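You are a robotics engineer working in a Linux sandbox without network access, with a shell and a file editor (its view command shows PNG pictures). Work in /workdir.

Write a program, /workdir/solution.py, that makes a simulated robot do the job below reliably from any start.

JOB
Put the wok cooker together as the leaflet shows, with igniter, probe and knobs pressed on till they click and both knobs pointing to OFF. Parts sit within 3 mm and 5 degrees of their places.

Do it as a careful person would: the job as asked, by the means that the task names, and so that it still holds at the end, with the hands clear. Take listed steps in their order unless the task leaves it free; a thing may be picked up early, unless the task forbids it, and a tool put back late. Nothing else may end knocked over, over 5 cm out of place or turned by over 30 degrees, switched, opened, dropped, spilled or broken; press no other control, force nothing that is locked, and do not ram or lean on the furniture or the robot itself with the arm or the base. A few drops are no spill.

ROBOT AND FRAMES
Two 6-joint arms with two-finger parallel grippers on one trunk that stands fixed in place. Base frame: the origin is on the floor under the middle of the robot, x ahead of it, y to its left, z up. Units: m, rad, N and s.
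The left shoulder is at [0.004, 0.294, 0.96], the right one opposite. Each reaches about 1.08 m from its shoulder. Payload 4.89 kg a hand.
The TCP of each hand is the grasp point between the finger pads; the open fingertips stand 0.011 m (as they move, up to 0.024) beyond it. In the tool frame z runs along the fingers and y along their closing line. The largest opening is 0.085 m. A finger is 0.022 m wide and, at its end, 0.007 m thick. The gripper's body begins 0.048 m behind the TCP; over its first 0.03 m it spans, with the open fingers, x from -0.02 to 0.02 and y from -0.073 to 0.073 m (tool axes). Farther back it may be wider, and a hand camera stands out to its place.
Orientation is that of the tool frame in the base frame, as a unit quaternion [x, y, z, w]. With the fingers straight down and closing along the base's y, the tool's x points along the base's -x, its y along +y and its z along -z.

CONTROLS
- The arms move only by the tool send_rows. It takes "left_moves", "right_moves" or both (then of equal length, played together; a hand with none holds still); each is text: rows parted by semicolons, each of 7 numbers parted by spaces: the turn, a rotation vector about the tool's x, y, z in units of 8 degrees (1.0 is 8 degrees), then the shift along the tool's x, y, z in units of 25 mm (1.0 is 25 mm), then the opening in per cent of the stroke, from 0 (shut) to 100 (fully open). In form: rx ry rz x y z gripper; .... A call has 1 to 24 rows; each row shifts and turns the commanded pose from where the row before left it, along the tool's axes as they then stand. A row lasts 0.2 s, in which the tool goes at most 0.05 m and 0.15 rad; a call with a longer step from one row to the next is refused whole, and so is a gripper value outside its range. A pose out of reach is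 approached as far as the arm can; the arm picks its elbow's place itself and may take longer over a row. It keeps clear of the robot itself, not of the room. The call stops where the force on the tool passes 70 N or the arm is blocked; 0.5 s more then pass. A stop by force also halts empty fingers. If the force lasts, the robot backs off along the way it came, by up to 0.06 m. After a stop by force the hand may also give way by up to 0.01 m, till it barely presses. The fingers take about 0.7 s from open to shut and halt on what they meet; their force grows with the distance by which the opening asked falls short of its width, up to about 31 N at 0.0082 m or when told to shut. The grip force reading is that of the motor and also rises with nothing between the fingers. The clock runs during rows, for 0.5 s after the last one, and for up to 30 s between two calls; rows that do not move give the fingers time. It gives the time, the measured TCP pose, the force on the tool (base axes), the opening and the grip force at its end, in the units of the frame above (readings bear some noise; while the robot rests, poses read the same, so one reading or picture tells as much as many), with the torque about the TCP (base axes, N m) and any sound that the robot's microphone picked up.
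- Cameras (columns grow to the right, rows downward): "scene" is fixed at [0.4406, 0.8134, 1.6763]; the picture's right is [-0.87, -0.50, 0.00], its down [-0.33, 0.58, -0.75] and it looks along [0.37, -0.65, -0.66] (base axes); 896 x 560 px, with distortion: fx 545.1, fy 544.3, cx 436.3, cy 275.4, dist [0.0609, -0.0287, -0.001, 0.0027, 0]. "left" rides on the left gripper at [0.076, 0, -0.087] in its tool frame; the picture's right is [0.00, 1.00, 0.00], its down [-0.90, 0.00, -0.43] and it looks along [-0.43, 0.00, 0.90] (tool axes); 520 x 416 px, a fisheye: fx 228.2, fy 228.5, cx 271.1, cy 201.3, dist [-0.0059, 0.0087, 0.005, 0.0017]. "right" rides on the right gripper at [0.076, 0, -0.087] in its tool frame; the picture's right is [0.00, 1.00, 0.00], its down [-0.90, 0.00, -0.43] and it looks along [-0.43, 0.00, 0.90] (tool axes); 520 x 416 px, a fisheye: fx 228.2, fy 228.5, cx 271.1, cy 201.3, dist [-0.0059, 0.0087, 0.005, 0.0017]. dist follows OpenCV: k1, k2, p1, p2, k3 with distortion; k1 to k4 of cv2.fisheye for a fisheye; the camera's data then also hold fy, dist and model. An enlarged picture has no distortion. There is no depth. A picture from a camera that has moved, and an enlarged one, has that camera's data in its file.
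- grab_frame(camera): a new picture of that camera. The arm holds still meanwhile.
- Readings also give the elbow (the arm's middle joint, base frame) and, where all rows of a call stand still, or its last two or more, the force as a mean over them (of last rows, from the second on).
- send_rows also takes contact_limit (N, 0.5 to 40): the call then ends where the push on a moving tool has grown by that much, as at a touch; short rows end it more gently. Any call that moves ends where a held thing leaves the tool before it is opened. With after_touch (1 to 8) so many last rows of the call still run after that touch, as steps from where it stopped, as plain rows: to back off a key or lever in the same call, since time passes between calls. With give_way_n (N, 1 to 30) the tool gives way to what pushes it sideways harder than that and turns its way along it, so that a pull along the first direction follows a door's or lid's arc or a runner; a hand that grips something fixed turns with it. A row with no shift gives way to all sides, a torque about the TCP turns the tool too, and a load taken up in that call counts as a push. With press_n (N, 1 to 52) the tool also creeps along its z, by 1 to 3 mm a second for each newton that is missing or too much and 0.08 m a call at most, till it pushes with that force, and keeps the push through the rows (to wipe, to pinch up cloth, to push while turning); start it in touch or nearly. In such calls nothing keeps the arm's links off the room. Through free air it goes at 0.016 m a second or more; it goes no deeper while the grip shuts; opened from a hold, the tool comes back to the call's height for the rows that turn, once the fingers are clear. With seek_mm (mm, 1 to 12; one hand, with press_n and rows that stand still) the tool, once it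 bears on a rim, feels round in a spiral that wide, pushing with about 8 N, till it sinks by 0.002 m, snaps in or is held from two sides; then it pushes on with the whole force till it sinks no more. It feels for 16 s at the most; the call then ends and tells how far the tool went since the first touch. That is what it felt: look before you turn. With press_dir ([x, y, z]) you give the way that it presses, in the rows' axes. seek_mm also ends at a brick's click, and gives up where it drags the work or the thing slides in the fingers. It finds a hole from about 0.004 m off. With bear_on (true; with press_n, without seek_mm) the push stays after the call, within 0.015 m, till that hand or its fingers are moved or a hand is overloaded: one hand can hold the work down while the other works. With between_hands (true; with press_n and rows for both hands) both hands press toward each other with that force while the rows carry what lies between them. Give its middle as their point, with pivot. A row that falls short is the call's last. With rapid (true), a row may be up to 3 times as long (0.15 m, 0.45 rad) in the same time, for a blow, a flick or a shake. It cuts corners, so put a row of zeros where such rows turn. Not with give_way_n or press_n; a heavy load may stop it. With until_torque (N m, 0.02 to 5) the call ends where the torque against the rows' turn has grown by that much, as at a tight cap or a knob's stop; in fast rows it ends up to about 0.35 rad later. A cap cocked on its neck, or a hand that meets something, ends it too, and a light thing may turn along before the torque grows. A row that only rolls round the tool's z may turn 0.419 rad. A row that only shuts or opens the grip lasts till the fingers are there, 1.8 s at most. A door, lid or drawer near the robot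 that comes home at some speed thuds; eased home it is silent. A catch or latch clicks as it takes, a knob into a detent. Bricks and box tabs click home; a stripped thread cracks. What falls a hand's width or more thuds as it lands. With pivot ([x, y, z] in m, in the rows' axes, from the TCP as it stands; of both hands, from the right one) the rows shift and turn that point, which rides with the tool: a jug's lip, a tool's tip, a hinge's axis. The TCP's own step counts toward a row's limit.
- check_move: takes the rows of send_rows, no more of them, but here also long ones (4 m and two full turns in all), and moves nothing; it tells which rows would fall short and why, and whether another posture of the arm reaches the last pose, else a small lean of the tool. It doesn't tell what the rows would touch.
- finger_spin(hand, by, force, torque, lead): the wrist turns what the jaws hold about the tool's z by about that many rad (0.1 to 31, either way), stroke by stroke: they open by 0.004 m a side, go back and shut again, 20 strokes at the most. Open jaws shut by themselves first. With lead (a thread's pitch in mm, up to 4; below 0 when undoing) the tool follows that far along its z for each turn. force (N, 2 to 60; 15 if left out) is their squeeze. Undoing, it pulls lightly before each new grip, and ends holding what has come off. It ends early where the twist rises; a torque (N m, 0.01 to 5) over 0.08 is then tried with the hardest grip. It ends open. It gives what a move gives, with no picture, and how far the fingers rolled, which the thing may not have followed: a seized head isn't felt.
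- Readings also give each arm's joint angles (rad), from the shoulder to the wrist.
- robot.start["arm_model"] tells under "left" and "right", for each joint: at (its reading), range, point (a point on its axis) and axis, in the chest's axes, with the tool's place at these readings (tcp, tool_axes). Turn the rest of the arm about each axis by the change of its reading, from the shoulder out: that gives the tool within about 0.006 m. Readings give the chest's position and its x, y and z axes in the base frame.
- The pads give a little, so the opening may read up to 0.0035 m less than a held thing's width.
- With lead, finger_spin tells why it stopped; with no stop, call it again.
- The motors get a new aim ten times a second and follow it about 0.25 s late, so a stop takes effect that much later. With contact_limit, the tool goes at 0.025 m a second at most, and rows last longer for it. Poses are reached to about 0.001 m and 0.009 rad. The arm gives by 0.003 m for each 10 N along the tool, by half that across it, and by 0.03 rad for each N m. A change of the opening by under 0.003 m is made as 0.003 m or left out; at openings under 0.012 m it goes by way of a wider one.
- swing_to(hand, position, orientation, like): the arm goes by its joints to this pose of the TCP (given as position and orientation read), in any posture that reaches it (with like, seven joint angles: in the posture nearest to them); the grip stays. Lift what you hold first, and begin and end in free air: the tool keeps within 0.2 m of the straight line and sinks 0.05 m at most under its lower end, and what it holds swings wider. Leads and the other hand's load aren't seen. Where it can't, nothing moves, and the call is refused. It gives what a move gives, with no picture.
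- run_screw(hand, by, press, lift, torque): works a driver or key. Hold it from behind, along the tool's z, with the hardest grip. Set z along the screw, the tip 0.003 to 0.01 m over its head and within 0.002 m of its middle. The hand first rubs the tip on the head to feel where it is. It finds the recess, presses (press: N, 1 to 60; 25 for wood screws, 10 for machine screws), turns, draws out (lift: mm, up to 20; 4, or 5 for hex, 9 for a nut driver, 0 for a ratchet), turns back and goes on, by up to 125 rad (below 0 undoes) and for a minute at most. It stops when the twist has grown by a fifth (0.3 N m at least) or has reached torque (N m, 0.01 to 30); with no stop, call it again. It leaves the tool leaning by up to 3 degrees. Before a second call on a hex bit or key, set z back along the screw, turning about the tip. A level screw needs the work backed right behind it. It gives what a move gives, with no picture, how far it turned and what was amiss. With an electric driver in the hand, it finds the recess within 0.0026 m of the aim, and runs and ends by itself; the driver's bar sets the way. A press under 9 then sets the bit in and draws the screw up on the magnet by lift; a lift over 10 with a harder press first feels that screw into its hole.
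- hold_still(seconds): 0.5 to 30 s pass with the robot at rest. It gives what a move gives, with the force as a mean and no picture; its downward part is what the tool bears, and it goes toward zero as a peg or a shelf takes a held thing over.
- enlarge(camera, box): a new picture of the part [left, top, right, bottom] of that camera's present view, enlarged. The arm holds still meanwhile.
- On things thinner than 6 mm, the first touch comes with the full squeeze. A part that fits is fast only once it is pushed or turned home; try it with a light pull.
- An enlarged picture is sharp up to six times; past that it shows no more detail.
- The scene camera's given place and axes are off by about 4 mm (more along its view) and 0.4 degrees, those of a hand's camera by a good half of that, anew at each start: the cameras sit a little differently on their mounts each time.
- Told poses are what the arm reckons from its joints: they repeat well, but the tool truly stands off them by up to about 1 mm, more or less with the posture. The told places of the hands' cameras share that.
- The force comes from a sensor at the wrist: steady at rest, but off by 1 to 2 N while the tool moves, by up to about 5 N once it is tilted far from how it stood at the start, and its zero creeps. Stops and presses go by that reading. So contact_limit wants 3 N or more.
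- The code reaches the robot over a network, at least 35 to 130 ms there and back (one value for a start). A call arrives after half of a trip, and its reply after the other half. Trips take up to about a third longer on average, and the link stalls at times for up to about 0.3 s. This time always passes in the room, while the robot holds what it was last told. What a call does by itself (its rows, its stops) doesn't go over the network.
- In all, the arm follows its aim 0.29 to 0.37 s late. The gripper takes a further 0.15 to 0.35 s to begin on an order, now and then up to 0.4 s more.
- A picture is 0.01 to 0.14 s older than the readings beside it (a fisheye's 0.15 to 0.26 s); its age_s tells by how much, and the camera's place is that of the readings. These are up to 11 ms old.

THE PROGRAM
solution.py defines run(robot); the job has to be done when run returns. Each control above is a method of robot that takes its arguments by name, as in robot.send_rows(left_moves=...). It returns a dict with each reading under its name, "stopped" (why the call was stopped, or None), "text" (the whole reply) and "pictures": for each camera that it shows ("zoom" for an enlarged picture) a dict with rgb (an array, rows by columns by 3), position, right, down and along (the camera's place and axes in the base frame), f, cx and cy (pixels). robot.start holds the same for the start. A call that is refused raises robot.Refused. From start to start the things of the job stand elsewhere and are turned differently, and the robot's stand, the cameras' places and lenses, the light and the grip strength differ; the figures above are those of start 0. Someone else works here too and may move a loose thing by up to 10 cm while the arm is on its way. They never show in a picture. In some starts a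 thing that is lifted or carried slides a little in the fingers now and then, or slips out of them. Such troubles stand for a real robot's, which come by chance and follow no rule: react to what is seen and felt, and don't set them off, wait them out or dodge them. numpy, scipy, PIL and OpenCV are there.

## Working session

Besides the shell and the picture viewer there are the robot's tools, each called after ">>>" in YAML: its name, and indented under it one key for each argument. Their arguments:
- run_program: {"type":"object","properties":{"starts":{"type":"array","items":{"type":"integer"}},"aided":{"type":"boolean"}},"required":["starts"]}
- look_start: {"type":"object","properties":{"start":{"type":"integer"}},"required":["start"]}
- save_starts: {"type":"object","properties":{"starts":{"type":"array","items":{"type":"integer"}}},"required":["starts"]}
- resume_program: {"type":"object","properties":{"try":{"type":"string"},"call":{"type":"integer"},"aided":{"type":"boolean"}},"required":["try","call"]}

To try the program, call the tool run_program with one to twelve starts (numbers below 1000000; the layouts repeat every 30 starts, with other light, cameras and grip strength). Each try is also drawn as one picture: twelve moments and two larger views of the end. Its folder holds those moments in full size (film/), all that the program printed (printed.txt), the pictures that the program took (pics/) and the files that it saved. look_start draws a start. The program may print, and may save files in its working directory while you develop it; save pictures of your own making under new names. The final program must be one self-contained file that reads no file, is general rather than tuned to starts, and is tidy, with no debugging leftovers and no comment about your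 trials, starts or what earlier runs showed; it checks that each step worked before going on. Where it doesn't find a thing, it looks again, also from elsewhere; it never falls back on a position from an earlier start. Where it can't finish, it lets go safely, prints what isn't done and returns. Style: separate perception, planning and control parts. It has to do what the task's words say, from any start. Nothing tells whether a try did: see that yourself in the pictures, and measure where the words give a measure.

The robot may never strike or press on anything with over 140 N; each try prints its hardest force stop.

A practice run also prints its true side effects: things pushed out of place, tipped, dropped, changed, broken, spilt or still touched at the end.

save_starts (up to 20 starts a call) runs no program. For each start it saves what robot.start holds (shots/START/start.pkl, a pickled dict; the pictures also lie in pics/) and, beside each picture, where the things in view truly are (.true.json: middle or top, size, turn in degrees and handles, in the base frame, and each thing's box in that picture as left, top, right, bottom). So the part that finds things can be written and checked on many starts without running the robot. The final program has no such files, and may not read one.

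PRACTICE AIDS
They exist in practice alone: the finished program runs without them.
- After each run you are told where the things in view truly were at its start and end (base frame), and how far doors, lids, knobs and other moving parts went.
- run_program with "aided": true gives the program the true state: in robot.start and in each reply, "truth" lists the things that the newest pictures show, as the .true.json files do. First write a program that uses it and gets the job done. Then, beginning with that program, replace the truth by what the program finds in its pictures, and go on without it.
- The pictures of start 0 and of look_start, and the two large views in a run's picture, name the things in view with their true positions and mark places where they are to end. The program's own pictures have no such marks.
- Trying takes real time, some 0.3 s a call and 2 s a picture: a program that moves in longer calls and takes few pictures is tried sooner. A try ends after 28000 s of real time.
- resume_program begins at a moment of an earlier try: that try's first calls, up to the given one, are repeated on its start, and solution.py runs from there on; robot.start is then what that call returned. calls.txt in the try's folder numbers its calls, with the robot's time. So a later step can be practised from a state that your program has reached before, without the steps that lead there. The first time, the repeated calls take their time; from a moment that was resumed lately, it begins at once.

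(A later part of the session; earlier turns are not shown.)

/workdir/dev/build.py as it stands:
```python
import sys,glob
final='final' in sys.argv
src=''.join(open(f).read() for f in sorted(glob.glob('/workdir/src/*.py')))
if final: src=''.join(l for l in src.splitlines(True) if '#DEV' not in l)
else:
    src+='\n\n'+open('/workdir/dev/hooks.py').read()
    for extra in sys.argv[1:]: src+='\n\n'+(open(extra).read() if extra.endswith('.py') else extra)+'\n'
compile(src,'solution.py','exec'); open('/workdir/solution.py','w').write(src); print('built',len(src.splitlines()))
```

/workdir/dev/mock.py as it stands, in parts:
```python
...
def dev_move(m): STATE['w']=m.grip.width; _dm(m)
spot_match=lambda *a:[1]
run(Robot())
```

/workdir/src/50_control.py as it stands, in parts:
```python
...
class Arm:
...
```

```bash
cd /workdir; cat src/00_head.py src/27_kinds.py; cat src/40_planning.py
```

```text
"""Assemble the wok cooker as its leaflet shows.

Sections: geometry, models, perception, planning, control, and the job itself.
Poses are 4 x 4 matrices in the base frame; lengths are in metres unless a name says mm.
"""
import copy
import itertools
from dataclasses import dataclass
from functools import cached_property, lru_cache

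import cv2
import numpy as np
from scipy import ndimage
from scipy.spatial.transform import Rotation

MM = 0.001
DEG = np.pi / 180
EX, EY, UP = np.eye(3)


# ======================================================================================
# Models: how each kind of part looks, rests, is gripped and is seated
# ======================================================================================

PAD_HALF, PAD_HOLD = 11 * MM, 5 * MM  # half a pad's width; how far behind its tip it mostly bears
LEANS = (0, 12, -12, 24, -24, 36, -36, 48, -48, 60, -60)


@dataclass
class Grip:
    tool: np.ndarray  # the tool's pose in the part's frame
    width: float
    cost: float


def grip_at(point, approach, closing, width, cost, across=0.0, behind=0.0):
    """Both ways round of a grip that has a given place of the pad (across it, behind its tip) at a point."""
    for side in (1, -1):
        R = np.column_stack([side * np.cross(closing, approach), side * closing, approach])
        offset = np.array([side * across, 0, fingertip(width) - behind])
        yield Grip(pose(R, point - R @ offset), width, cost)


def leaning_pad(lean, lowest, top):
    """For a pad that leans about y and reaches down to lowest (mm): its approach, its tip's height, and the x,
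    counted from its tip's middle, of points spread over the share of it that lies below top (mm)."""
    approach = turn(EY * lean) @ -UP
    pad = lattice(spaced(-PAD_HALF, PAD_HALF, 0.5 * MM), spaced(-0.03, 0, 0.5 * MM)).reshape(-1, 2)
    pad = pad @ [np.cross(EY, approach), approach]
    height = lowest * MM - pad[:, 2].min()
    return approach, height, pad[pad[:, 2] + height < top * MM, 0]


def top_grips(width, lowest, top, leans=LEANS, cost=0.0, heading=0):
    """Grips from above across the middle of a part, closing along its y turned by heading (mm, degrees)."""
    R = turn(UP * heading * DEG)
    for lean in np.array(leans) * DEG:
        approach, height, engaged = leaning_pad(lean, lowest, top)
        yield from grip_at(R @ [-engaged.mean(), 0, height], R @ approach, R @ EY, width * MM, cost + 0.5 * lean ** 2)


def wall_grips(inner, outer, lowest, top):
    """Grips from above on a ring's wall (mm)."""
    for lean in np.array(LEANS[:7]) * DEG:
        approach, height, engaged = leaning_pad(lean, lowest, top)
        face = np.sqrt((inner * MM) ** 2 - (np.ptp(engaged) / 2) ** 2)
        point = np.array([-(engaged.min() + engaged.max()) / 2, (face + outer * MM) / 2, height])
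        yield from grip_at(point, approach, EY, outer * MM - face, 0.9 * lean ** 2)


def plug_grips():
    """Across the sleeve, mostly slanting between side and tip, so that one grip serves it lying and standing;
    from its tip; and end to end, for one that lies against something."""
    for slant in np.array([-45, -30, -15, 0, 15, 25, 35, 45, 55]) * DEG:
        along = 1.7 * MM + 2 * PAD_HALF * np.cos(slant) if slant > 0 else -13 * MM * np.sin(slant)
        approach = -np.cos(slant) * EX - np.sin(slant) * UP
        yield from grip_at(np.array([-5.3 * MM, 0, along]), approach, EY, 14 * MM, 0.3, PAD_HALF if slant > 0 else -PAD_HALF)
    yield from top_grips(14, 4, 19.7, (0, 15, 30))
    for across in (0, 7, -7):
        yield from grip_at(np.array([-4.5, 0, 13.85]) * MM, -EX, UP, 27.7 * MM, 1.0, across * MM)


def support_grips():
    """On the blade, above the foot or along the arm; for one that lies on its side, across the post."""
    for (x, z, behind), leans, cost in (((4, 46, 12), np.arange(-75, 76, 12.5), 0), ((32, 53, 7), (25, 37.5, 50, 62.5), 1)):
        for lean in np.array(leans) * DEG:
            for grip in grip_at(np.array([x, 0, z]) * MM, turn(EY * lean) @ -UP, EY, 12 * MM, cost + 0.5 * lean ** 2,
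                                behind=behind * MM):
                grip.cost += 0.7 * (grip.tool[0, 0] > 0)  # from that side the arm hides the foot from the camera
                yield grip
    slant = turn(EY * 9.85 * DEG)
    for lean, z in ((42, 26), (50, 27.5), (60, 29), (70, 30), (90, 31), (110, 35), (130, 40)):
        for side in (1, -1):
            point = np.array([0.174 * z - 5.3, side * (5 - PAD_HALF / MM * abs(np.cos(lean * DEG))), z]) * MM
            yield from grip_at(point, slant @ turn(EX * side * lean * DEG) @ -UP, slant @ EX, 30 * MM, 1.0)


@dataclass(eq=False)
class Kind:
    name: str
    shape: Shape
    colour: object   # its likeness function; None for bare steel, which is found by its edges alone
    rests: tuple     # attitudes in which it may lie, as rotation vectors in degrees
    grips: list
    round: bool = True
    spots: tuple = ()  # (colour, points in mm) that tell it from similar things
    sides: tuple = ()  # the attitudes besides upright in which it lies on a flat top


def knob_grips():
    return [*top_grips(13.7, 9.5, 23.8), *top_grips(13.7, 14, 23.8, cost=0.6), *top_grips(35.4, 11, 23.8, cost=0.5, heading=90)]


def across_grips(width, lowest, top):
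    """Across a round part; the shallower grips serve where the deep ones lack room."""
    return [grip for k, low in enumerate(lowest) for grip in top_grips(width, low, top, cost=0.7 * k)]


UPRIGHT, ON_SIDE, ON_FLANKS = (0, 0, 0), (0, 90, 0), ((94.5, 0, 0), (-94.5, 0, 0))
IGNITER = Kind("igniter", PLUG, white, (ON_SIDE, UPRIGHT), list(plug_grips()), sides=(ON_SIDE,))
PROBE = Kind("flame probe", PLUG, copper, (ON_SIDE, UPRIGHT), list(plug_grips()), sides=(ON_SIDE,))
DRIP_BOWL = Kind("drip bowl", BOWL, None, (UPRIGHT,), list(wall_grips(82.9, 86, 6.8, 15.7)))
SMALL_CROWN = Kind("brass crown", BRASS_CROWN, brass, (UPRIGHT, (0, 30, 0), ON_SIDE), across_grips(38, (7, 13), 21.6))
LARGE_CROWN = Kind("grey crown", GREY_CROWN, None, (UPRIGHT,), list(wall_grips(38.2, 57, 8, 19.6)))
FLAME_CAP = Kind("flame cap", CAP, black, (UPRIGHT, (0, 28, 0)), across_grips(39, (5, 8), 13.8))
FLAME_RING = Kind("flame ring", RING, black, (UPRIGHT,), list(wall_grips(40, 61.4, 5.5, 11.6)))
FINGER = Kind("support finger", SUPPORT, black, (UPRIGHT, (0, 48, 0), *ON_FLANKS, (0, -103, 0)),
              list(support_grips()), round=False, sides=ON_FLANKS)
GAS_KNOB = Kind("knob", KNOB, black, (UPRIGHT, (30, 0, 0), (-30, 0, 0), (0, 30, 0), (0, -30, 0)), knob_grips(),
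                round=False, spots=((white, [(x, 0, 24) for x in (2, 6, 10, 15)]),))


@dataclass(eq=False)
class Seat:
    kind: Kind
    place: np.ndarray  # the part's pose in the cooker's frame
    entry: float       # over how many mm it is guided on its way down
    clicks: bool = False
    host: Kind = None  # the part that bears it, if the cooker itself does not
    drop: float = 0.0  # by how many mm the fingers may meet the host before the part does


LEAFLET = (
    [Seat(IGNITER, on_cooker(0, PIN_Y, STEP_Z), 12, True), Seat(PROBE, on_cooker(0, -PIN_Y, STEP_Z), 12, True)],
    [Seat(DRIP_BOWL, on_cooker(), 12)],
    [Seat(SMALL_CROWN, on_cooker(z=STEP_Z), 12), Seat(LARGE_CROWN, on_cooker(z=12), 5)],
    [Seat(FLAME_CAP, on_cooker(z=32), 6.8, host=SMALL_CROWN, drop=1),
     Seat(FLAME_RING, on_cooker(z=25.6), 6, host=LARGE_CROWN, drop=3)],
    [Seat(FINGER, on_cooker(yaw=yaw) @ on_cooker(SOCKET_R, yaw=180), 9) for yaw in SOCKET_YAWS],
    [Seat(GAS_KNOB, on_cooker(STEM_X, side * STEM_Y), 14, True) for side in (1, -1)],
)
# ======================================================================================
# Planning: reach, clearance, paths, viewpoints and grips
# ======================================================================================

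BACK_OFF, LIFT = 48 * MM, 32 * MM  # the straight strokes along the fingers and upwards at a grip
WIDE_GAP, NARROW_GAP = 7 * MM, 3 * MM  # between each open pad and the part
CAMERA_PLACE, CAMERA_TILT = np.array([76, 0, -87]) * MM, 25.4 * DEG


class Kinematics:
    """One arm with its elbow up. A posture is (heading, shoulder, elbow, hand pitch, hand swing, hand roll)."""

    UPPER_ARM, FOREARM, WRIST_SIDE, WRIST_LINK, HAND = 0.425, 0.392, 0.134, 0.1, 0.242
    LOW = np.array([-2.0, -1.0, 0.25, -1.5, -1.15, -2.9])
    HIGH = np.array([2.0, 1.6, 2.6, 1.15, 1.15, 2.9])

    def __init__(self, side, chest):
        self.sign = 1 if side == "left" else -1
        self.base = np.add(chest, [0.06, 0.42 * self.sign, 0])

    @staticmethod
    def axes(heading):
        c, s = np.cos(heading), np.sin(heading)
        return np.stack([c, s, 0 * c], -1), np.stack([-s, c, 0 * c], -1)

    def postures(self, tools):
        x, z = tools[..., :3, 0], tools[..., :3, 2]
        wrist = tools[..., :3, 3] - self.HAND * z - self.base
        aside = np.arcsin(np.minimum(self.WRIST_SIDE / np.hypot(wrist[..., 0], wrist[..., 1]), 1))
        heading = np.arctan2(wrist[..., 1], wrist[..., 0]) + self.sign * aside
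        ahead, left = self.axes(heading)
        swing = np.arcsin(np.clip(np.sum(z * left, -1), -1, 1))
        pitch = np.arctan2(-np.sum(z * ahead, -1), -z[..., 2])
        link = np.cos(pitch)[..., None] * ahead - np.sin(pitch)[..., None] * UP
        end = wrist - self.WRIST_LINK * link
        out, up = np.sum(end * ahead, -1), end[..., 2]
        bend = (out ** 2 + up ** 2 - self.UPPER_ARM ** 2 - self.FOREARM ** 2) / (2 * self.UPPER_ARM * self.FOREARM)
        elbow = np.arccos(np.clip(bend, -1, 1))
        shoulder = np.arctan2(out, up) - np.arctan2(self.FOREARM * np.sin(elbow),
                                                    self.UPPER_ARM + self.FOREARM * np.cos(elbow))
        roll = np.arctan2(np.sum(np.cross(x, link) * z, -1), -np.sum(link * x, -1))
        return np.stack([heading, shoulder, elbow, pitch, swing, roll], -1)

    def links(self, postures):
        """The tool poses of postures, and points along the forearm and the wrist."""
        ahead, left = self.axes(postures[:, 0])
        _, shoulder, elbow, pitch, swing, roll = postures.T[..., None]
        joint = self.base + self.UPPER_ARM * (np.sin(shoulder) * ahead + np.cos(shoulder) * UP)
        end = joint + self.FOREARM * (np.sin(shoulder + elbow) * ahead + np.cos(shoulder + elbow) * UP)
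        link = np.cos(pitch) * ahead - np.sin(pitch) * UP
        corner = end - self.sign * self.WRIST_SIDE * left
        wrist = corner + self.WRIST_LINK * link
        z = np.sin(swing) * left - np.cos(swing) * (np.sin(pitch) * ahead + np.cos(pitch) * UP)
        x = -np.cos(roll) * link - np.sin(roll) * np.cross(z, link)
        points = [0.5 * joint + 0.5 * end, 0.25 * joint + 0.75 * end, end, (end + corner) / 2, corner, wrist]
        return poses_from(np.stack([x, np.cross(z, x), z], -1), wrist + self.HAND * z), np.stack(points, 1)

    def allows(self, postures):
        return np.all((postures > self.LOW) & (postures < self.HIGH), axis=-1)

    def strain(self, tools):
        """The cost of holding the tool at each pose; infinite out of reach or where the camera meets the arm."""
        postures = self.postures(tools)
        _, _, elbow, _, swing, roll = postures.T
        cost = 2 * np.maximum(0.7 - elbow, 0) ** 2 + 0.3 * swing ** 2 + 0.04 * roll ** 2
        cost[~self.allows(postures)] = np.inf
        near = np.flatnonzero(np.isfinite(cost))
        camera = apply(tools[near], CAMERA_PLACE[None] - 0.01 * UP)
        cost[near[np.linalg.norm(self.links(postures[near])[1][:, :3] - camera, axis=2).min(1) < 0.115]] = np.inf
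        return cost


def backed_off(tools, distance=BACK_OFF):
    return shifted(tools, -distance * tools[..., :3, 2])


def rolling_poses():
    """Tool poses with the shut fingertips' lowest edge at the origin and along x."""
    return np.array([pose(turn(EX * pitch * DEG)) @ shifted(grip.tool, np.sign(pitch) * 6.5 * MM * EY)
                     for grip in grip_at(np.zeros(3), -UP, EY, 0, 0) for pitch in (0, 15, -15, 30, -30)])


@lru_cache(None)
def pushing_poses(opening):
    """Tool poses, closing across y, with the lower fingertip about at the origin."""
    poses = []
    for lean, pitch in itertools.product(np.array([0, 20, -20, 34, -34, 41, -41, 48, -48, 56, -56]) * DEG, (0, 20 * DEG, -20 * DEG)):
        R = turn(EX * pitch) @ turn(EY * lean)
        middle = R @ EX * -np.sign(lean) * (opening / 2 + 3.25 * MM * (opening > 0))
        poses += [shifted(grip.tool, np.array([x, 0, z]) * MM) for grip in grip_at(middle, R @ -UP, R @ EX, opening, 0)
                  for x in (0, 2, -2) for z in (0, 2, 4) if lean or not opening]
    return np.array(poses)


@dataclass
class Rating:
    """For each arm and grip: the cost at one place, the part's pose that achieves it, and the pads' gap."""
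    cost: np.ndarray
    pose: np.ndarray
    gap: np.ndarray


@dataclass
class Move:
    """One carry of a part, to its seat or to a place where it can be gripped anew."""
    cost: float
    part: Part
    side: str
    grip: Grip
    source: np.ndarray
    gap: float
    target: np.ndarray
    seat: object


@dataclass
class Nudge:
    """A fingertip pushes a lying plug lengthwise, or bears down on it and rolls it."""
    cost: float
    part: Part
    side: str
    tool: np.ndarray    # where the stroke begins
    opening: float
    rolls: bool
    stroke: np.ndarray  # of the hand
    shift: np.ndarray   # of the plug


class Planner:
    REGRIP = 2.0  # the cost of putting a part down on the way
    NUDGE = 0.4   # the cost of shifting a plug before it is gripped
    TIGHT = 1.5   # the cost of a grip from which on that is worth a thought
    ARM_RADIUS = 0.06
    LITTER = 0.06  # how high things may stand on the counter unknown to the scene

    def __init__(self, scene, kinematics):
        self.scene, self.kinematics = scene, kinematics
        self.setbacks = []  # (kind, side, tool pose) of grips that did not work

    def gaps(self, tools, spheres, things, far):
        """The room round each sphere at each tool pose, up to far; behind the work stand things not modelled."""
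        points = apply(tools, spheres[:, :3]).reshape(-1, 3)
        radii = np.tile(spheres[:, 3], len(tools))
        reach = radii + np.tile(np.broadcast_to(far, len(spheres)), len(tools))
        rear = self.scene.middle[0] + 0.15 + np.minimum(0.7 * (points[:, 2] - self.scene.counter), 0.2)
        distance = np.minimum(self.scene.distance(points, things, reach), 0.8 * (rear - points[:, 0]))
        return (distance - radii).reshape(len(tools), len(spheres))

    def arm_gaps(self, side, tools, things):
        arm = self.kinematics[side]
        points = arm.links(arm.postures(tools))[1]
        distance = self.scene.distance(points.reshape(-1, 3), things, self.ARM_RADIUS + 0.05)
        return distance.reshape(points.shape[:2]).min(1) - self.ARM_RADIUS

    def crowding(self, tools, opening, things):
        """The cost of the hand's nearness to things; infinite where it would touch one."""
< truncated lines 308-340 >
...he point, clear of the fingers, from about the given direction."""
        wish = turn(UP * azimuth * DEG) @ turn(EY * elevation * DEG) @ EX
        sights = unit(wish + lattice(np.arange(-0.15, 1.3, 0.15), np.arange(-0.45, 0.5, 0.15), [0]).reshape(-1, 3))
        sight_in_tool = turn(EY * (above_axis - CAMERA_TILT)) @ UP
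        level = np.array([turn_onto(DOWN @ sight_in_tool, sight) @ DOWN for sight in sights])
        rolls = np.arange(-165, 166, 15) * DEG
        rotations = np.concatenate([turn(sights * roll) @ level for roll in rolls])
        sights = np.tile(sights, (len(rolls), 1))
        tools = poses_from(rotations, point - distance * sights - rotations @ CAMERA_PLACE)
        arm = self.kinematics[side]
        cost = (arm.strain(tools) + 3 * angle_between(sights, wish)
                + 0.25 * np.abs(arm.postures(tools) - arm.postures(now)).max(1))
        order = np.argsort(cost)[:200]
        tools = tools[order[np.isfinite(cost[order])]]
        things = self.scene.things()
        free = (self.gaps(tools, hand_spheres(STROKE)[::2], things, 0.03).min(1, initial=1) > 0.025)
        free &= self.arm_gaps(side, tools, things) > 0.025
        return tools[np.argmax(free)] if free.any() else None

    def sighting(self, side, goal, width, load, aside):
        """A tool pose above goal, and some way aside of it if there is room, so that the load leaves its place in view."""
        (part, held), things = load, self.scene.things(load[0])
        tools = np.array([shifted(goal, height * UP + shift * unit(goal[:3, 1] * [1, 1, 0]))
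                          for height in (LIFT, LIFT + 0.02) for shift in (aside, -aside, 0)])
        skin = apply(held, part.kind.shape.skin(6 * MM))
        spheres = np.vstack([hand_spheres(round(width, 4))[:, :4], np.column_stack([skin, np.zeros(len(skin))])])
        cost = self.kinematics[side].strain(tools) - 100 * np.minimum(self.gaps(tools, spheres, things, 0.012).min(1), 0.012)
        return tools[np.argmin(cost + [0, 0, 0.6, 0.2, 0.2, 0.8])]

    @staticmethod
    def holds(kind, T):
        """Every way to grip a part from above: the grip's number, the part's equivalent pose, the tool's pose."""
        spins = np.eye(4)[None]
        if kind.round:
            topmost = np.arctan2(T[2, 1], T[2, 0]) if abs(T[2, 2]) < 0.99 else 0
            spins = poses_from(turn(np.outer(topmost + np.arange(0, 360, 10) * DEG, UP)), np.zeros((36, 3)))
        index, poses = np.tile(np.arange(len(kind.grips)), len(spins)), np.repeat(T @ spins, len(kind.grips), 0)
        tools = poses @ np.array([grip.tool for grip in kind.grips])[index]
        downward = tools[:, 2, 2] < -0.2
        return index[downward], poses[downward], tools[downward]

    def effort(self, side, tools):
        """The cost of gripping at each pose, with the strokes before and after, as far as reach goes."""
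        arm = self.kinematics[side]
        cost = arm.strain(tools) + 0.4 * np.arccos(np.clip(-tools[:, 2, 2], -1, 1)) ** 2
        for stroke in (backed_off(tools), shifted(tools, LIFT * UP)):
            near = np.flatnonzero(np.isfinite(cost))
            cost[near[~arm.allows(arm.postures(stroke[near]))]] = np.inf
        return cost

    def distrust(self, kind, side, tools):
        """The cost of poses that are like those at which the hand has failed before."""
        return sum(1.5 * ((np.linalg.norm(tools[:, :3, 3] - tool[:3, 3], axis=1) < 0.03)
                          & (np.sum(tools[:, :3, :3] * tool[:3, :3], axis=(1, 2)) > 2.7))
                   for k, s, tool in self.setbacks if k is kind and s == side)

    def rate(self, kind, T, things, gaps):
        """Rate all grips on a part at pose T among the things."""
        index, poses, tools = self.holds(kind, T)
        widths = np.array([grip.width for grip in kind.grips])[index]
        effort = np.array([self.effort(side, tools) for side in self.kinematics])
        for row, side in zip(effort, self.kinematics):
            near = np.flatnonzero(np.isfinite(row))
            row[near[self.arm_gaps(side, tools[near], things) < 0.015]] = np.inf
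            row += self.distrust(kind, side, tools)
        crowding = np.full((len(gaps), len(tools)), np.inf)
        for width in np.unique(widths):
            live = np.flatnonzero((widths == width) & np.isfinite(effort).any(0))
            shut = self.stroke_crowding(tools[live], [lift * UP for lift in (0, 0.014, LIFT)], width, things)
            live, shut = live[np.isfinite(shut)], shut[np.isfinite(shut)]
            backs = [-back * tools[live, :3, 2] for back in (0, 0.012, 0.03, BACK_OFF)]
            for row, gap in zip(crowding, gaps):
                opened = self.stroke_crowding(tools[live], backs, width + 2 * gap, things + [(kind.shape, T)])
                row[live] = np.maximum(shut, opened) + 0.3 * (gap < max(gaps))
        cost = effort + crowding.min(0)
        per_grip = np.where(index == np.arange(len(kind.grips))[:, None], cost[:, None], np.inf)
        best = per_grip.argmin(2)
        return Rating(per_grip.min(2), poses[best], np.array(gaps)[crowding.argmin(0)][best])

    def rate_seat(self, part, seat):
        place = shifted(self.scene.cooker @ seat.place, seat.drop * MM * UP)
        rating = self.rate(part.kind, place, self.scene.things(part), [NARROW_GAP])
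        rating.pose = shifted(rating.pose, -seat.drop * MM * UP)
        if seat.clicks:  # a hand that leans far presses badly
            rating.cost += [3 * ramp(angle_between(grip.tool[:3, 2], -UP), 46 * DEG, 66 * DEG) for grip in part.kind.grips]
        return rating

    def stroke_crowding(self, tools, offsets, opening, things):
        worst = np.zeros(len(tools))
        for offset in offsets:
            live = np.flatnonzero(np.isfinite(worst))
            worst[live] = np.maximum(worst[live], self.crowding(shifted(tools, offset)[live], opening, things))
        return worst

    def waystations(self, part):
        """Free resting poses for a part on the boards and the cooker's top, with the least cost of each grip there."""
        kind, things = part.kind, self.scene.things(part)
        headings = turn(np.outer(np.arange(12), UP) * 30 * DEG)
        attitudes = [np.eye(3)] if kind.round else list(headings)
        for R in (turn(np.array(side) * DEG) for side in kind.sides):
            if kind.round or R[2] @ part.pose[2, :3] > 0.5:
                attitudes += list(headings @ R)
        spots = np.vstack([apply(T, lattice(*(spaced(a + 0.02, b - 0.02, 0.03) for a, b in shape.solids[0].box.T[:2]),
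                                            [0]).reshape(-1, 3)) for shape, T in self.scene.fixtures()])
        stations, bounds = [], []
        for R in attitudes:
            skin = kind.shape.skin(6 * MM) @ R.T
            foot = (skin.min(0) + skin.max(0)) / 2 * [1, 1, 0] + skin[:, 2].min() * UP
            outline = cv2.convexHull(np.float32(skin[:, :2] - foot[:2]))[:, 0]
            outline = np.vstack([outline * (1 + 0.012 / np.linalg.norm(outline, axis=1, keepdims=True)), outline / 2, [(0, 0)]])
            points = (spots[:, None] + np.insert(outline, 2, 0, axis=1)).reshape(-1, 3)
            borne = self.scene.distance(points - 3 * MM * UP, self.scene.fixtures()).reshape(len(spots), -1).max(1) < -2 * MM
            free = self.scene.distance(points + 8 * MM * UP, things).reshape(len(spots), -1).min(1) > 7 * MM
            places = poses_from(R, spots[borne & free] - foot)
            index, _, tools = self.holds(kind, pose(R, -foot))
            above = np.array([(apply(tool, hand_spheres(round(kind.grips[i].width + 2 * NARROW_GAP, 4))[:, :3])[:, 2]
                               - hand_spheres(STROKE)[:, 3]).min() > 0 for i, tool in zip(index, tools)])
            index, tools = index[above], tools[above]
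            for place in places:
                bound = np.full((len(self.kinematics), len(kind.grips)), np.inf)
                for row, side in zip(bound, self.kinematics):
                    np.minimum.at(row, index, self.effort(side, shifted(tools, place[:3, 3] + foot)))
                stations.append(place)
                bounds.append(bound)
        return stations, np.array(bounds)

    def best_move(self, parts, seats):
        """The cheapest next carry that leads one of the parts to one of the seats; None if there is none."""
        moves, places, picks = [], {}, {}
        for part in parts:
            kind = part.kind
            for seat in seats:
                if seat.kind is kind and seat not in places:
                    places[seat] = self.rate_seat(part, seat)
            picks[part] = self.rate(kind, part.pose, self.scene.things(part), [WIDE_GAP, NARROW_GAP])
            moves += [self.move(part, picks[part], place, 0, seat) for seat, place in places.items()
                      if seat.kind is kind]
        for part in sorted(parts, key=lambda part: picks[part].cost.min()):
            finish = np.min([place.cost for seat, place in places.items() if seat.kind is part.kind], axis=0)
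            limit = min([move.cost for move in moves], default=np.inf)
            if picks[part].cost.min() + finish.min() + self.REGRIP + 0.5 < limit:
                moves += self.detours(part, picks[part], finish, limit)
        return min((move for move in moves if np.isfinite(move.cost)), key=lambda move: move.cost, default=None)

    def move(self, part, pick, place, rest, seat):
        cost = pick.cost + place.cost + rest + [grip.cost for grip in part.kind.grips]
        best = np.unravel_index(np.argmin(cost), cost.shape)
        return Move(cost[best], part, list(self.kinematics)[best[0]], part.kind.grips[best[1]], pick.pose[best],
                    pick.gap[best], place.pose[best], seat)

    def detours(self, part, pick, finish, limit):
        """The first carry of the best route by one or two waystations, which are rated in full only as needed."""
        stations, costs = self.waystations(part)
        grips, ratings = np.array([grip.cost for grip in part.kind.grips]), {}
        for _ in range(40 if stations else 0):
            by_one = (costs + grips + finish).min((1, 2)) + self.REGRIP
            onward = costs + by_one[:, None, None]
            by_two = (costs + grips + onward.min(0)).reshape(len(stations), -1)
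            rest = np.minimum(by_one, by_two.min(1) + self.REGRIP)
            total = (pick.cost + grips + costs).min((1, 2)) + rest
            route = [np.argmin(total)]
            if not total[route[0]] < limit:
                break
            if rest[route[0]] < by_one[route[0]]:
                route.append(onward.reshape(len(stations), -1)[:, by_two[route[0]].argmin()].argmin())
            unrated = [k for k in route if k not in ratings]
            if not unrated:
                return [self.move(part, pick, ratings[route[0]], rest[route[0]], None)]
            for k in unrated:
                ratings[k] = self.rate(part.kind, stations[k], self.scene.things(part), [WIDE_GAP])
                costs[k] = ratings[k].cost
            if len(ratings) % 12 < len(unrated):
                costs[[k not in ratings for k in range(len(stations))]] += 0.25
        return []

    def can_shift(self, part, T, shift):
        """Whether a plug at pose T has a free way over level ground that is known to be there."""
        skin = apply(T, PLUG.skin(3 * MM))
        floor, things = skin[:, 2].min(), self.scene.things(part)
        flank = skin[skin[:, 2] > floor + 4 * MM]
        rooms = [self.scene.distance(flank + share * shift, things).min() for share in np.linspace(0, 1, 12)]
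        end = apply(T, PLUG.middle) + shift
        ground = self.scene.distance(np.array([[*end[:2], floor - 4 * MM]]), things)[0]
        return min(rooms) > min(rooms[0], 0) - 0.7 * MM and ground < -2 * MM and end[0] > min(self.scene.front - 10 * MM, end[0] - shift[0])

    def nudge(self, part, T, shift):
        """The best way to shift a plug that lies at pose T; its cost is infinite if there is none."""
        axis = unit(T[:3, 2] * [1, 1, 0])
        rolls = abs(shift @ axis) < 1 * MM
        axis = axis if rolls else unit(shift)
        if rolls:
            point, stroke = apply(T, 10 * MM * UP) + 7 * MM * UP - shift / 2, 2 * shift
        else:
            point, stroke = apply(T, PLUG.middle) - 29 * MM * axis, shift + 5 * MM * axis
        frame = pose(np.column_stack([np.cross(axis, UP), axis, UP]), point)
        things = self.scene.things(part) + [(COOKER, shifted(self.scene.cooker, 4 * MM * UP))]
        nudges = []
        for opening in (0,) if rolls else (0, STROKE):
            tools = frame @ (rolling_poses() if rolls else pushing_poses(opening))
            offsets = [share * stroke - back * tools[:, :3, 2] for share in (0, 0.3, 0.6, 1) for back in (0, 0.02, BACK_OFF)]
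            cost = self.stroke_crowding(tools, offsets, opening, things) / 3
            for side in self.kinematics:
                total = cost + np.maximum(self.effort(side, tools), self.effort(side, shifted(tools, stroke))) / 3
                total += self.distrust(part.kind, side, tools) / 3
                total[self.arm_gaps(side, tools, things) < 0.015] = np.inf
                nudges.append(Nudge(total.min(), part, side, tools[total.argmin()], opening, rolls, stroke, shift))
        return min(nudges, key=lambda nudge: nudge.cost)

    def pick_cost(self, part, T):
        return self.rate(part.kind, T, self.scene.things(part), [WIDE_GAP, NARROW_GAP]).cost.min()

    def best_nudge(self, parts):
        """If all the parts are plugs that are hard to get at: the first of the nudges that ease that most."""
        plugs = [part for part in parts if part.kind.shape is PLUG and abs(part.pose[2, 2]) < 0.3]
        best, limit = None, min(self.pick_cost(part, part.pose) for part in parts) if plugs else 0
        for part in plugs if limit > self.TIGHT else []:
            axis = part.pose[:3, 2]
            along, aside = unit(axis * [1, 1, 0]), unit(np.cross(axis, UP))
            pushes = [push * MM * (along + skew * aside) for push in sorted(range(-90, 91, 15), key=abs)
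                      for skew in (0, 0.07, -0.07)][2:]
            for push, roll in itertools.product(pushes, (0, 8, -8, 14, -14)):
                shifts = [shift for shift in (push, roll * MM * aside) if shift.any()]
                places = [part.pose, shifted(part.pose, push)][:len(shifts)]
                if not shifts or not all(self.can_shift(part, *leg) for leg in zip(places, shifts)):
                    continue
                cost = sum(self.NUDGE + 6 * np.linalg.norm(shift) for shift in shifts)
                if cost < limit:
                    cost += self.pick_cost(part, shifted(part.pose, sum(shifts)))
                if cost < limit:
                    nudges = [self.nudge(part, *leg) for leg in zip(places, shifts)]
                    cost += sum(nudge.cost for nudge in nudges)
                    if cost < limit:
                        best, limit = nudges[0], cost
        return best
```

```bash
cd /workdir; for r in runs/009* runs/010* runs/012*; do [ -f $r/log.txt ] && { echo $r; grep -A3 -B2 'seek' $r/log.txt | cut -c1-260; }; done | head -120
```

```text
runs/009_start1
[292]    l n14 9 miss 11.5 F[-0. -1. -0.] w12.0 touch 
[292] off [-0.1  0.4  6.5]
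[297]    l n5 seek miss 6.3 F[ 1.  0. -0.] w12.0 sank 
[297] off [-0.5  1.3  0.3]
[300] == support finger left cost 0.7 tilt 12/12 gap 7 grip 14
[308] #156 pick support finger: c0.66 s0.62 n194 mv[-0.8 -0.3  0.4] tn[ 0.1 -0.1 -0. ] | [0.9 0.7 0.6] t0
--
[325]    l n14 9 miss 11.8 F[ 2. -1. -2.] w12.0 touch 
[325] off [-0.4  0.8  6.7]
[328]    l n5 seek miss 6.4 F[ 1.  0. -0.] w12.0 sank 
[328] off [0.  1.  0.3]
[331] == support finger left cost 0.4 tilt 25/25 gap 7 grip 8
[338] #171 pick support finger: c0.57 s0.52 n194 mv[ 1.5 -1.5  1. ] tn[-0.  -0.1 -0.3] | [-1.   2.   0.2] t0
--
[355]    l n14 9 miss 10.5 F[ 0. -0. -1.] w12.0 touch 
[355] off [0.5 0.1 5.4]
[358]    l n5 seek miss 6.0 F[ 1. -0.  2.] w12.0 sank 
[358] off [ 0.4  0.2 -0.6]
[361] == support finger right cost 0.1 tilt 0/0 gap 7 grip 12
[368] #186 pick support finger: c0.67 s0.64 n193 mv[ 0.3 -0.1  0.7] tn[-0.  -0.1  0. ] | [-0.2  0.3  0.4] t0
runs/009_start19
runs/009_start4
runs/009_start6
runs/010_start13
[115]    l n16 9 miss 15.7 F[ 2. -1.  1.] w13.6 touch 
[115] off [ 0.2  0.1 10.7]
[119]    l n5 seek miss 10.0 F[ 2. -0.  4.] w13.6 sank 
[119] off [-0.7 -0.1  0.7]
[121]    l n8 26 miss 10.1 F[-6.  3. 20.] w13.6  {'heard': 'snap'}
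[126]    l n4  miss 10.3 F[ 3. -1.  1.] w20.8  
--
[430]    r n14 9 miss 11.6 F[ 1.  1. -1.] w12.0 touch 
[430] off [0.2 0.1 6.6]
[434]    r n5 seek miss 6.2 F[ 1.  0. -1.] w12.0 sank 
[434] off [-0.5 -0.9  0.5]
[437] == support finger right cost 0.8 tilt 25/25 gap 7 grip 16
[440] #217 pick support finger: c0.54 s0.51 n173 mv[-0.2  1.5 -0. ] tn[0.1 0.  0.1] | [-0.8 -0.9  0.4] t0
--
[634]    r n17 9 miss 17.4 F[-1. -0.  0.] w36.0 touch 
[634] off [ 0.1  0.1 12.4]
[638]    r n5 seek miss 11.1 F[-1. -0.  2.] w36.0 sank 
[638] off [-0.2 -0.6  1.3]
[640]    r n10 26 miss 12.9 F[-3. -3. 26.] w36.0  {'heard': 'snap'}
[644]    r n4  miss 13.3 F[-0.  0. -1.] w43.2  
runs/010_start14
runs/010_start27
[80]    l n16 9 miss 17.8 F[-0.  1.  3.] w13.9 touch 
[80] off [-0.1  0.2 12.8]
[85]    l n5 seek miss 9.3 F[-0.  1.  4.] w13.9 sank 
[85] off [-0.5  0.6  3.5]
[87]    l n8 26 miss 10.5 F[-6.  1. 24.] w13.9  {'heard': 'snap'}
[90]    l n4  miss 10.5 F[-0.  1.  2.] w20.4  
--
[397]    r n14 9 miss 11.4 F[-1.  0. -2.] w29.5 touch 
[397] off [-1.  -0.5  6.3]
[415]    r n5 seek miss 5.8 F[-12.  -8.   7.] w29.5  
[415] off [-0.3 -1.3  0.6]
[418]    r n4  miss 7.2 F[-0.  1.  2.] w36.7  
[426] #213 cooker check: c0.00 s0.00 n0 mv[0. 0. 0.] tn[0. 0. 0.] | [-2.   0.1  0.2] t0
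runs/010_start6
runs/012_start11
[95]    l n16 9 miss 17.8 F[-0. -0.  0.] w14.1 touch 
[95] off [-0.1  0.5 12.8]
[102]    l n5 seek miss 11.3 F[ 0. -1.  0.] w14.1 sank 
[102] off [-0.5 -1.7  1.7]
[104]    l n8 26 miss 10.4 F[-3. -3. 19.] w14.1  {'heard': 'snap'}
[108]    l n4  miss 10.4 F[ 0. -0. -1.] w21.3  
runs/012_start17
[112]    r n16 9 miss 17.1 F[-0.  2.  1.] w13.5 touch 
[112] off [-0.8 -0.4 12.1]
[117]    r n5 seek miss 9.0 F[0. 3. 0.] w13.5 sank 
[117] off [-1.1  0.5  3.2]
[120]    r n9 26 miss 8.1 F[-1. -3. 14.] w13.5  {'heard': 'snap'}
[123]    r n4  miss 7.8 F[-0.  2. -1.] w20.8  
--
[380]    l n14 9 miss 12.9 F[-2.  2. -0.] w11.9 touch 
[380] off [0.3 0.5 7.9]
[384]    l n5 seek miss 6.6 F[-0.  0. -1.] w11.9 sank 
[384] off [-0.3  1.   1.3]
[388] == support finger left cost 0.9 tilt 0/0 gap 7 grip 13
[393] #187 pick support finger: c0.47 s0.44 n144 mv[0.6 0.3 0.1] tn[ 0.1 -0.  -0.2] | [-0.9 -0.2  0.4] t0
runs/012_start4
[252]    l n16 9 miss 15.2 F[ 0. -1. -2.] w13.6 touch 
[252] off [-0.2  0.8 10.2]
[270]    l n5 seek miss 10.5 F[14. -6.  5.] w13.6  
[270] off [-1.4  2.  -0.2]
[273]    l n9 26 miss 10.4 F[ 8. -1. 22.] w13.6  {'heard': 'snap'}
[276]    l n4  miss 12.3 F[ 0. -1. -2.] w20.8  
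runs/012_start6
```

```bash
cd /workdir; python3 - <<'E'
s=open('dev/mock.py').read()
s=s.replace("spot_match=lambda *a:[1]\n","spot_match=lambda *a:[1]\n_pr=Arm.press\ndef _press(self,*a):\n    _pr(self,*a); self.clicked=True\nArm.press=_press\n")
open('dev/mock.py','w').write(s)
E
python3 dev/build.py; time python3 dev/mock.py 1; tail -5 /tmp/log.txt; sed -n 160,200p src/40_planning.py
```

```text
built 2377
The cooker is assembled.
clock 390 real 5 cpu 6
[386] #244 check support finger: c0.90 s0.90 n50 mv[0. 0. 0.] tn[0. 0. 0.]
[386] #245 check support finger: c0.90 s0.90 n50 mv[0. 0. 0.] tn[0. 0. 0.]
[386] #246 check support finger: c0.90 s0.90 n50 mv[0. 0. 0.] tn[0. 0. 0.]
[390]    l n16  miss 0.0 F[0 0 0] w85.3  {'heard': ''}
[390] !! The cooker is assembled.

    def path(self, side, start, goal, opening, load=None):
        """Closely spaced tool poses from start to goal, arched as far as it takes to clear everything.

        load is (part, its pose in the tool frame).
        """
        arm, spheres = self.kinematics[side], hand_spheres(round(opening, 4))[::2, :4]
        things = self.scene.things(*(load or ())[:1])
        if load:
            skin = apply(load[1], load[0].kind.shape.skin(12 * MM))
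            spheres = np.vstack([spheres, np.column_stack([skin, np.zeros(len(skin))])])
        first, last = arm.postures(start), arm.postures(goal)
        best = None
        for rise in (0, 0.03, 0.06, 0.1, 0.15, 0.22, 0.3):
            raised = [posture - rise * np.eye(6)[1] for posture in (first, last)]
            postures = np.vstack([np.linspace(first, raised[0], 8), np.linspace(*raised, 60), np.linspace(raised[1], last, 8)])
            tools = arm.links(postures)[0]
            lowest = (apply(tools, spheres[:, :3])[..., 2] - spheres[:, 3]).min(1)
            room = np.minimum.reduce([self.gaps(tools, spheres, things, 0.03).min(1), self.arm_gaps(side, tools, things),
                                      np.maximum(lowest - self.scene.counter - self.LITTER, 0.008)])
            way = np.gradient(np.cumsum(np.append(0, pose_steps(tools))))
            cost = rise + 60 * np.sum(way * np.maximum(1 - room / 0.03, 0) ** 3)
            if best is None or cost < best[0]:
                best = cost, tools
            if room.min() > 0.03:
                break
        return best[1]

    def viewpoint(self, side, now, point, azimuth, elevation, distance, above_axis=16 * DEG):
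        """A tool pose whose camera sees the point, clear of the fingers, from about the given direction."""
        wish = turn(UP * azimuth * DEG) @ turn(EY * elevation * DEG) @ EX
        sights = unit(wish + lattice(np.arange(-0.15, 1.3, 0.15), np.arange(-0.45, 0.5, 0.15), [0]).reshape(-1, 3))
        sight_in_tool = turn(EY * (above_axis - CAMERA_TILT)) @ UP
        level = np.array([turn_onto(DOWN @ sight_in_tool, sight) @ DOWN for sight in sights])
        rolls = np.arange(-165, 166, 15) * DEG
        rotations = np.concatenate([turn(sights * roll) @ level for roll in rolls])
        sights = np.tile(sights, (len(rolls), 1))
        tools = poses_from(rotations, point - distance * sights - rotations @ CAMERA_PLACE)
        arm = self.kinematics[side]
        cost = (arm.strain(tools) + 3 * angle_between(sights, wish)
                + 0.25 * np.abs(arm.postures(tools) - arm.postures(now)).max(1))
real	0m6.009s
user	0m5.930s
sys	0m0.192s
```

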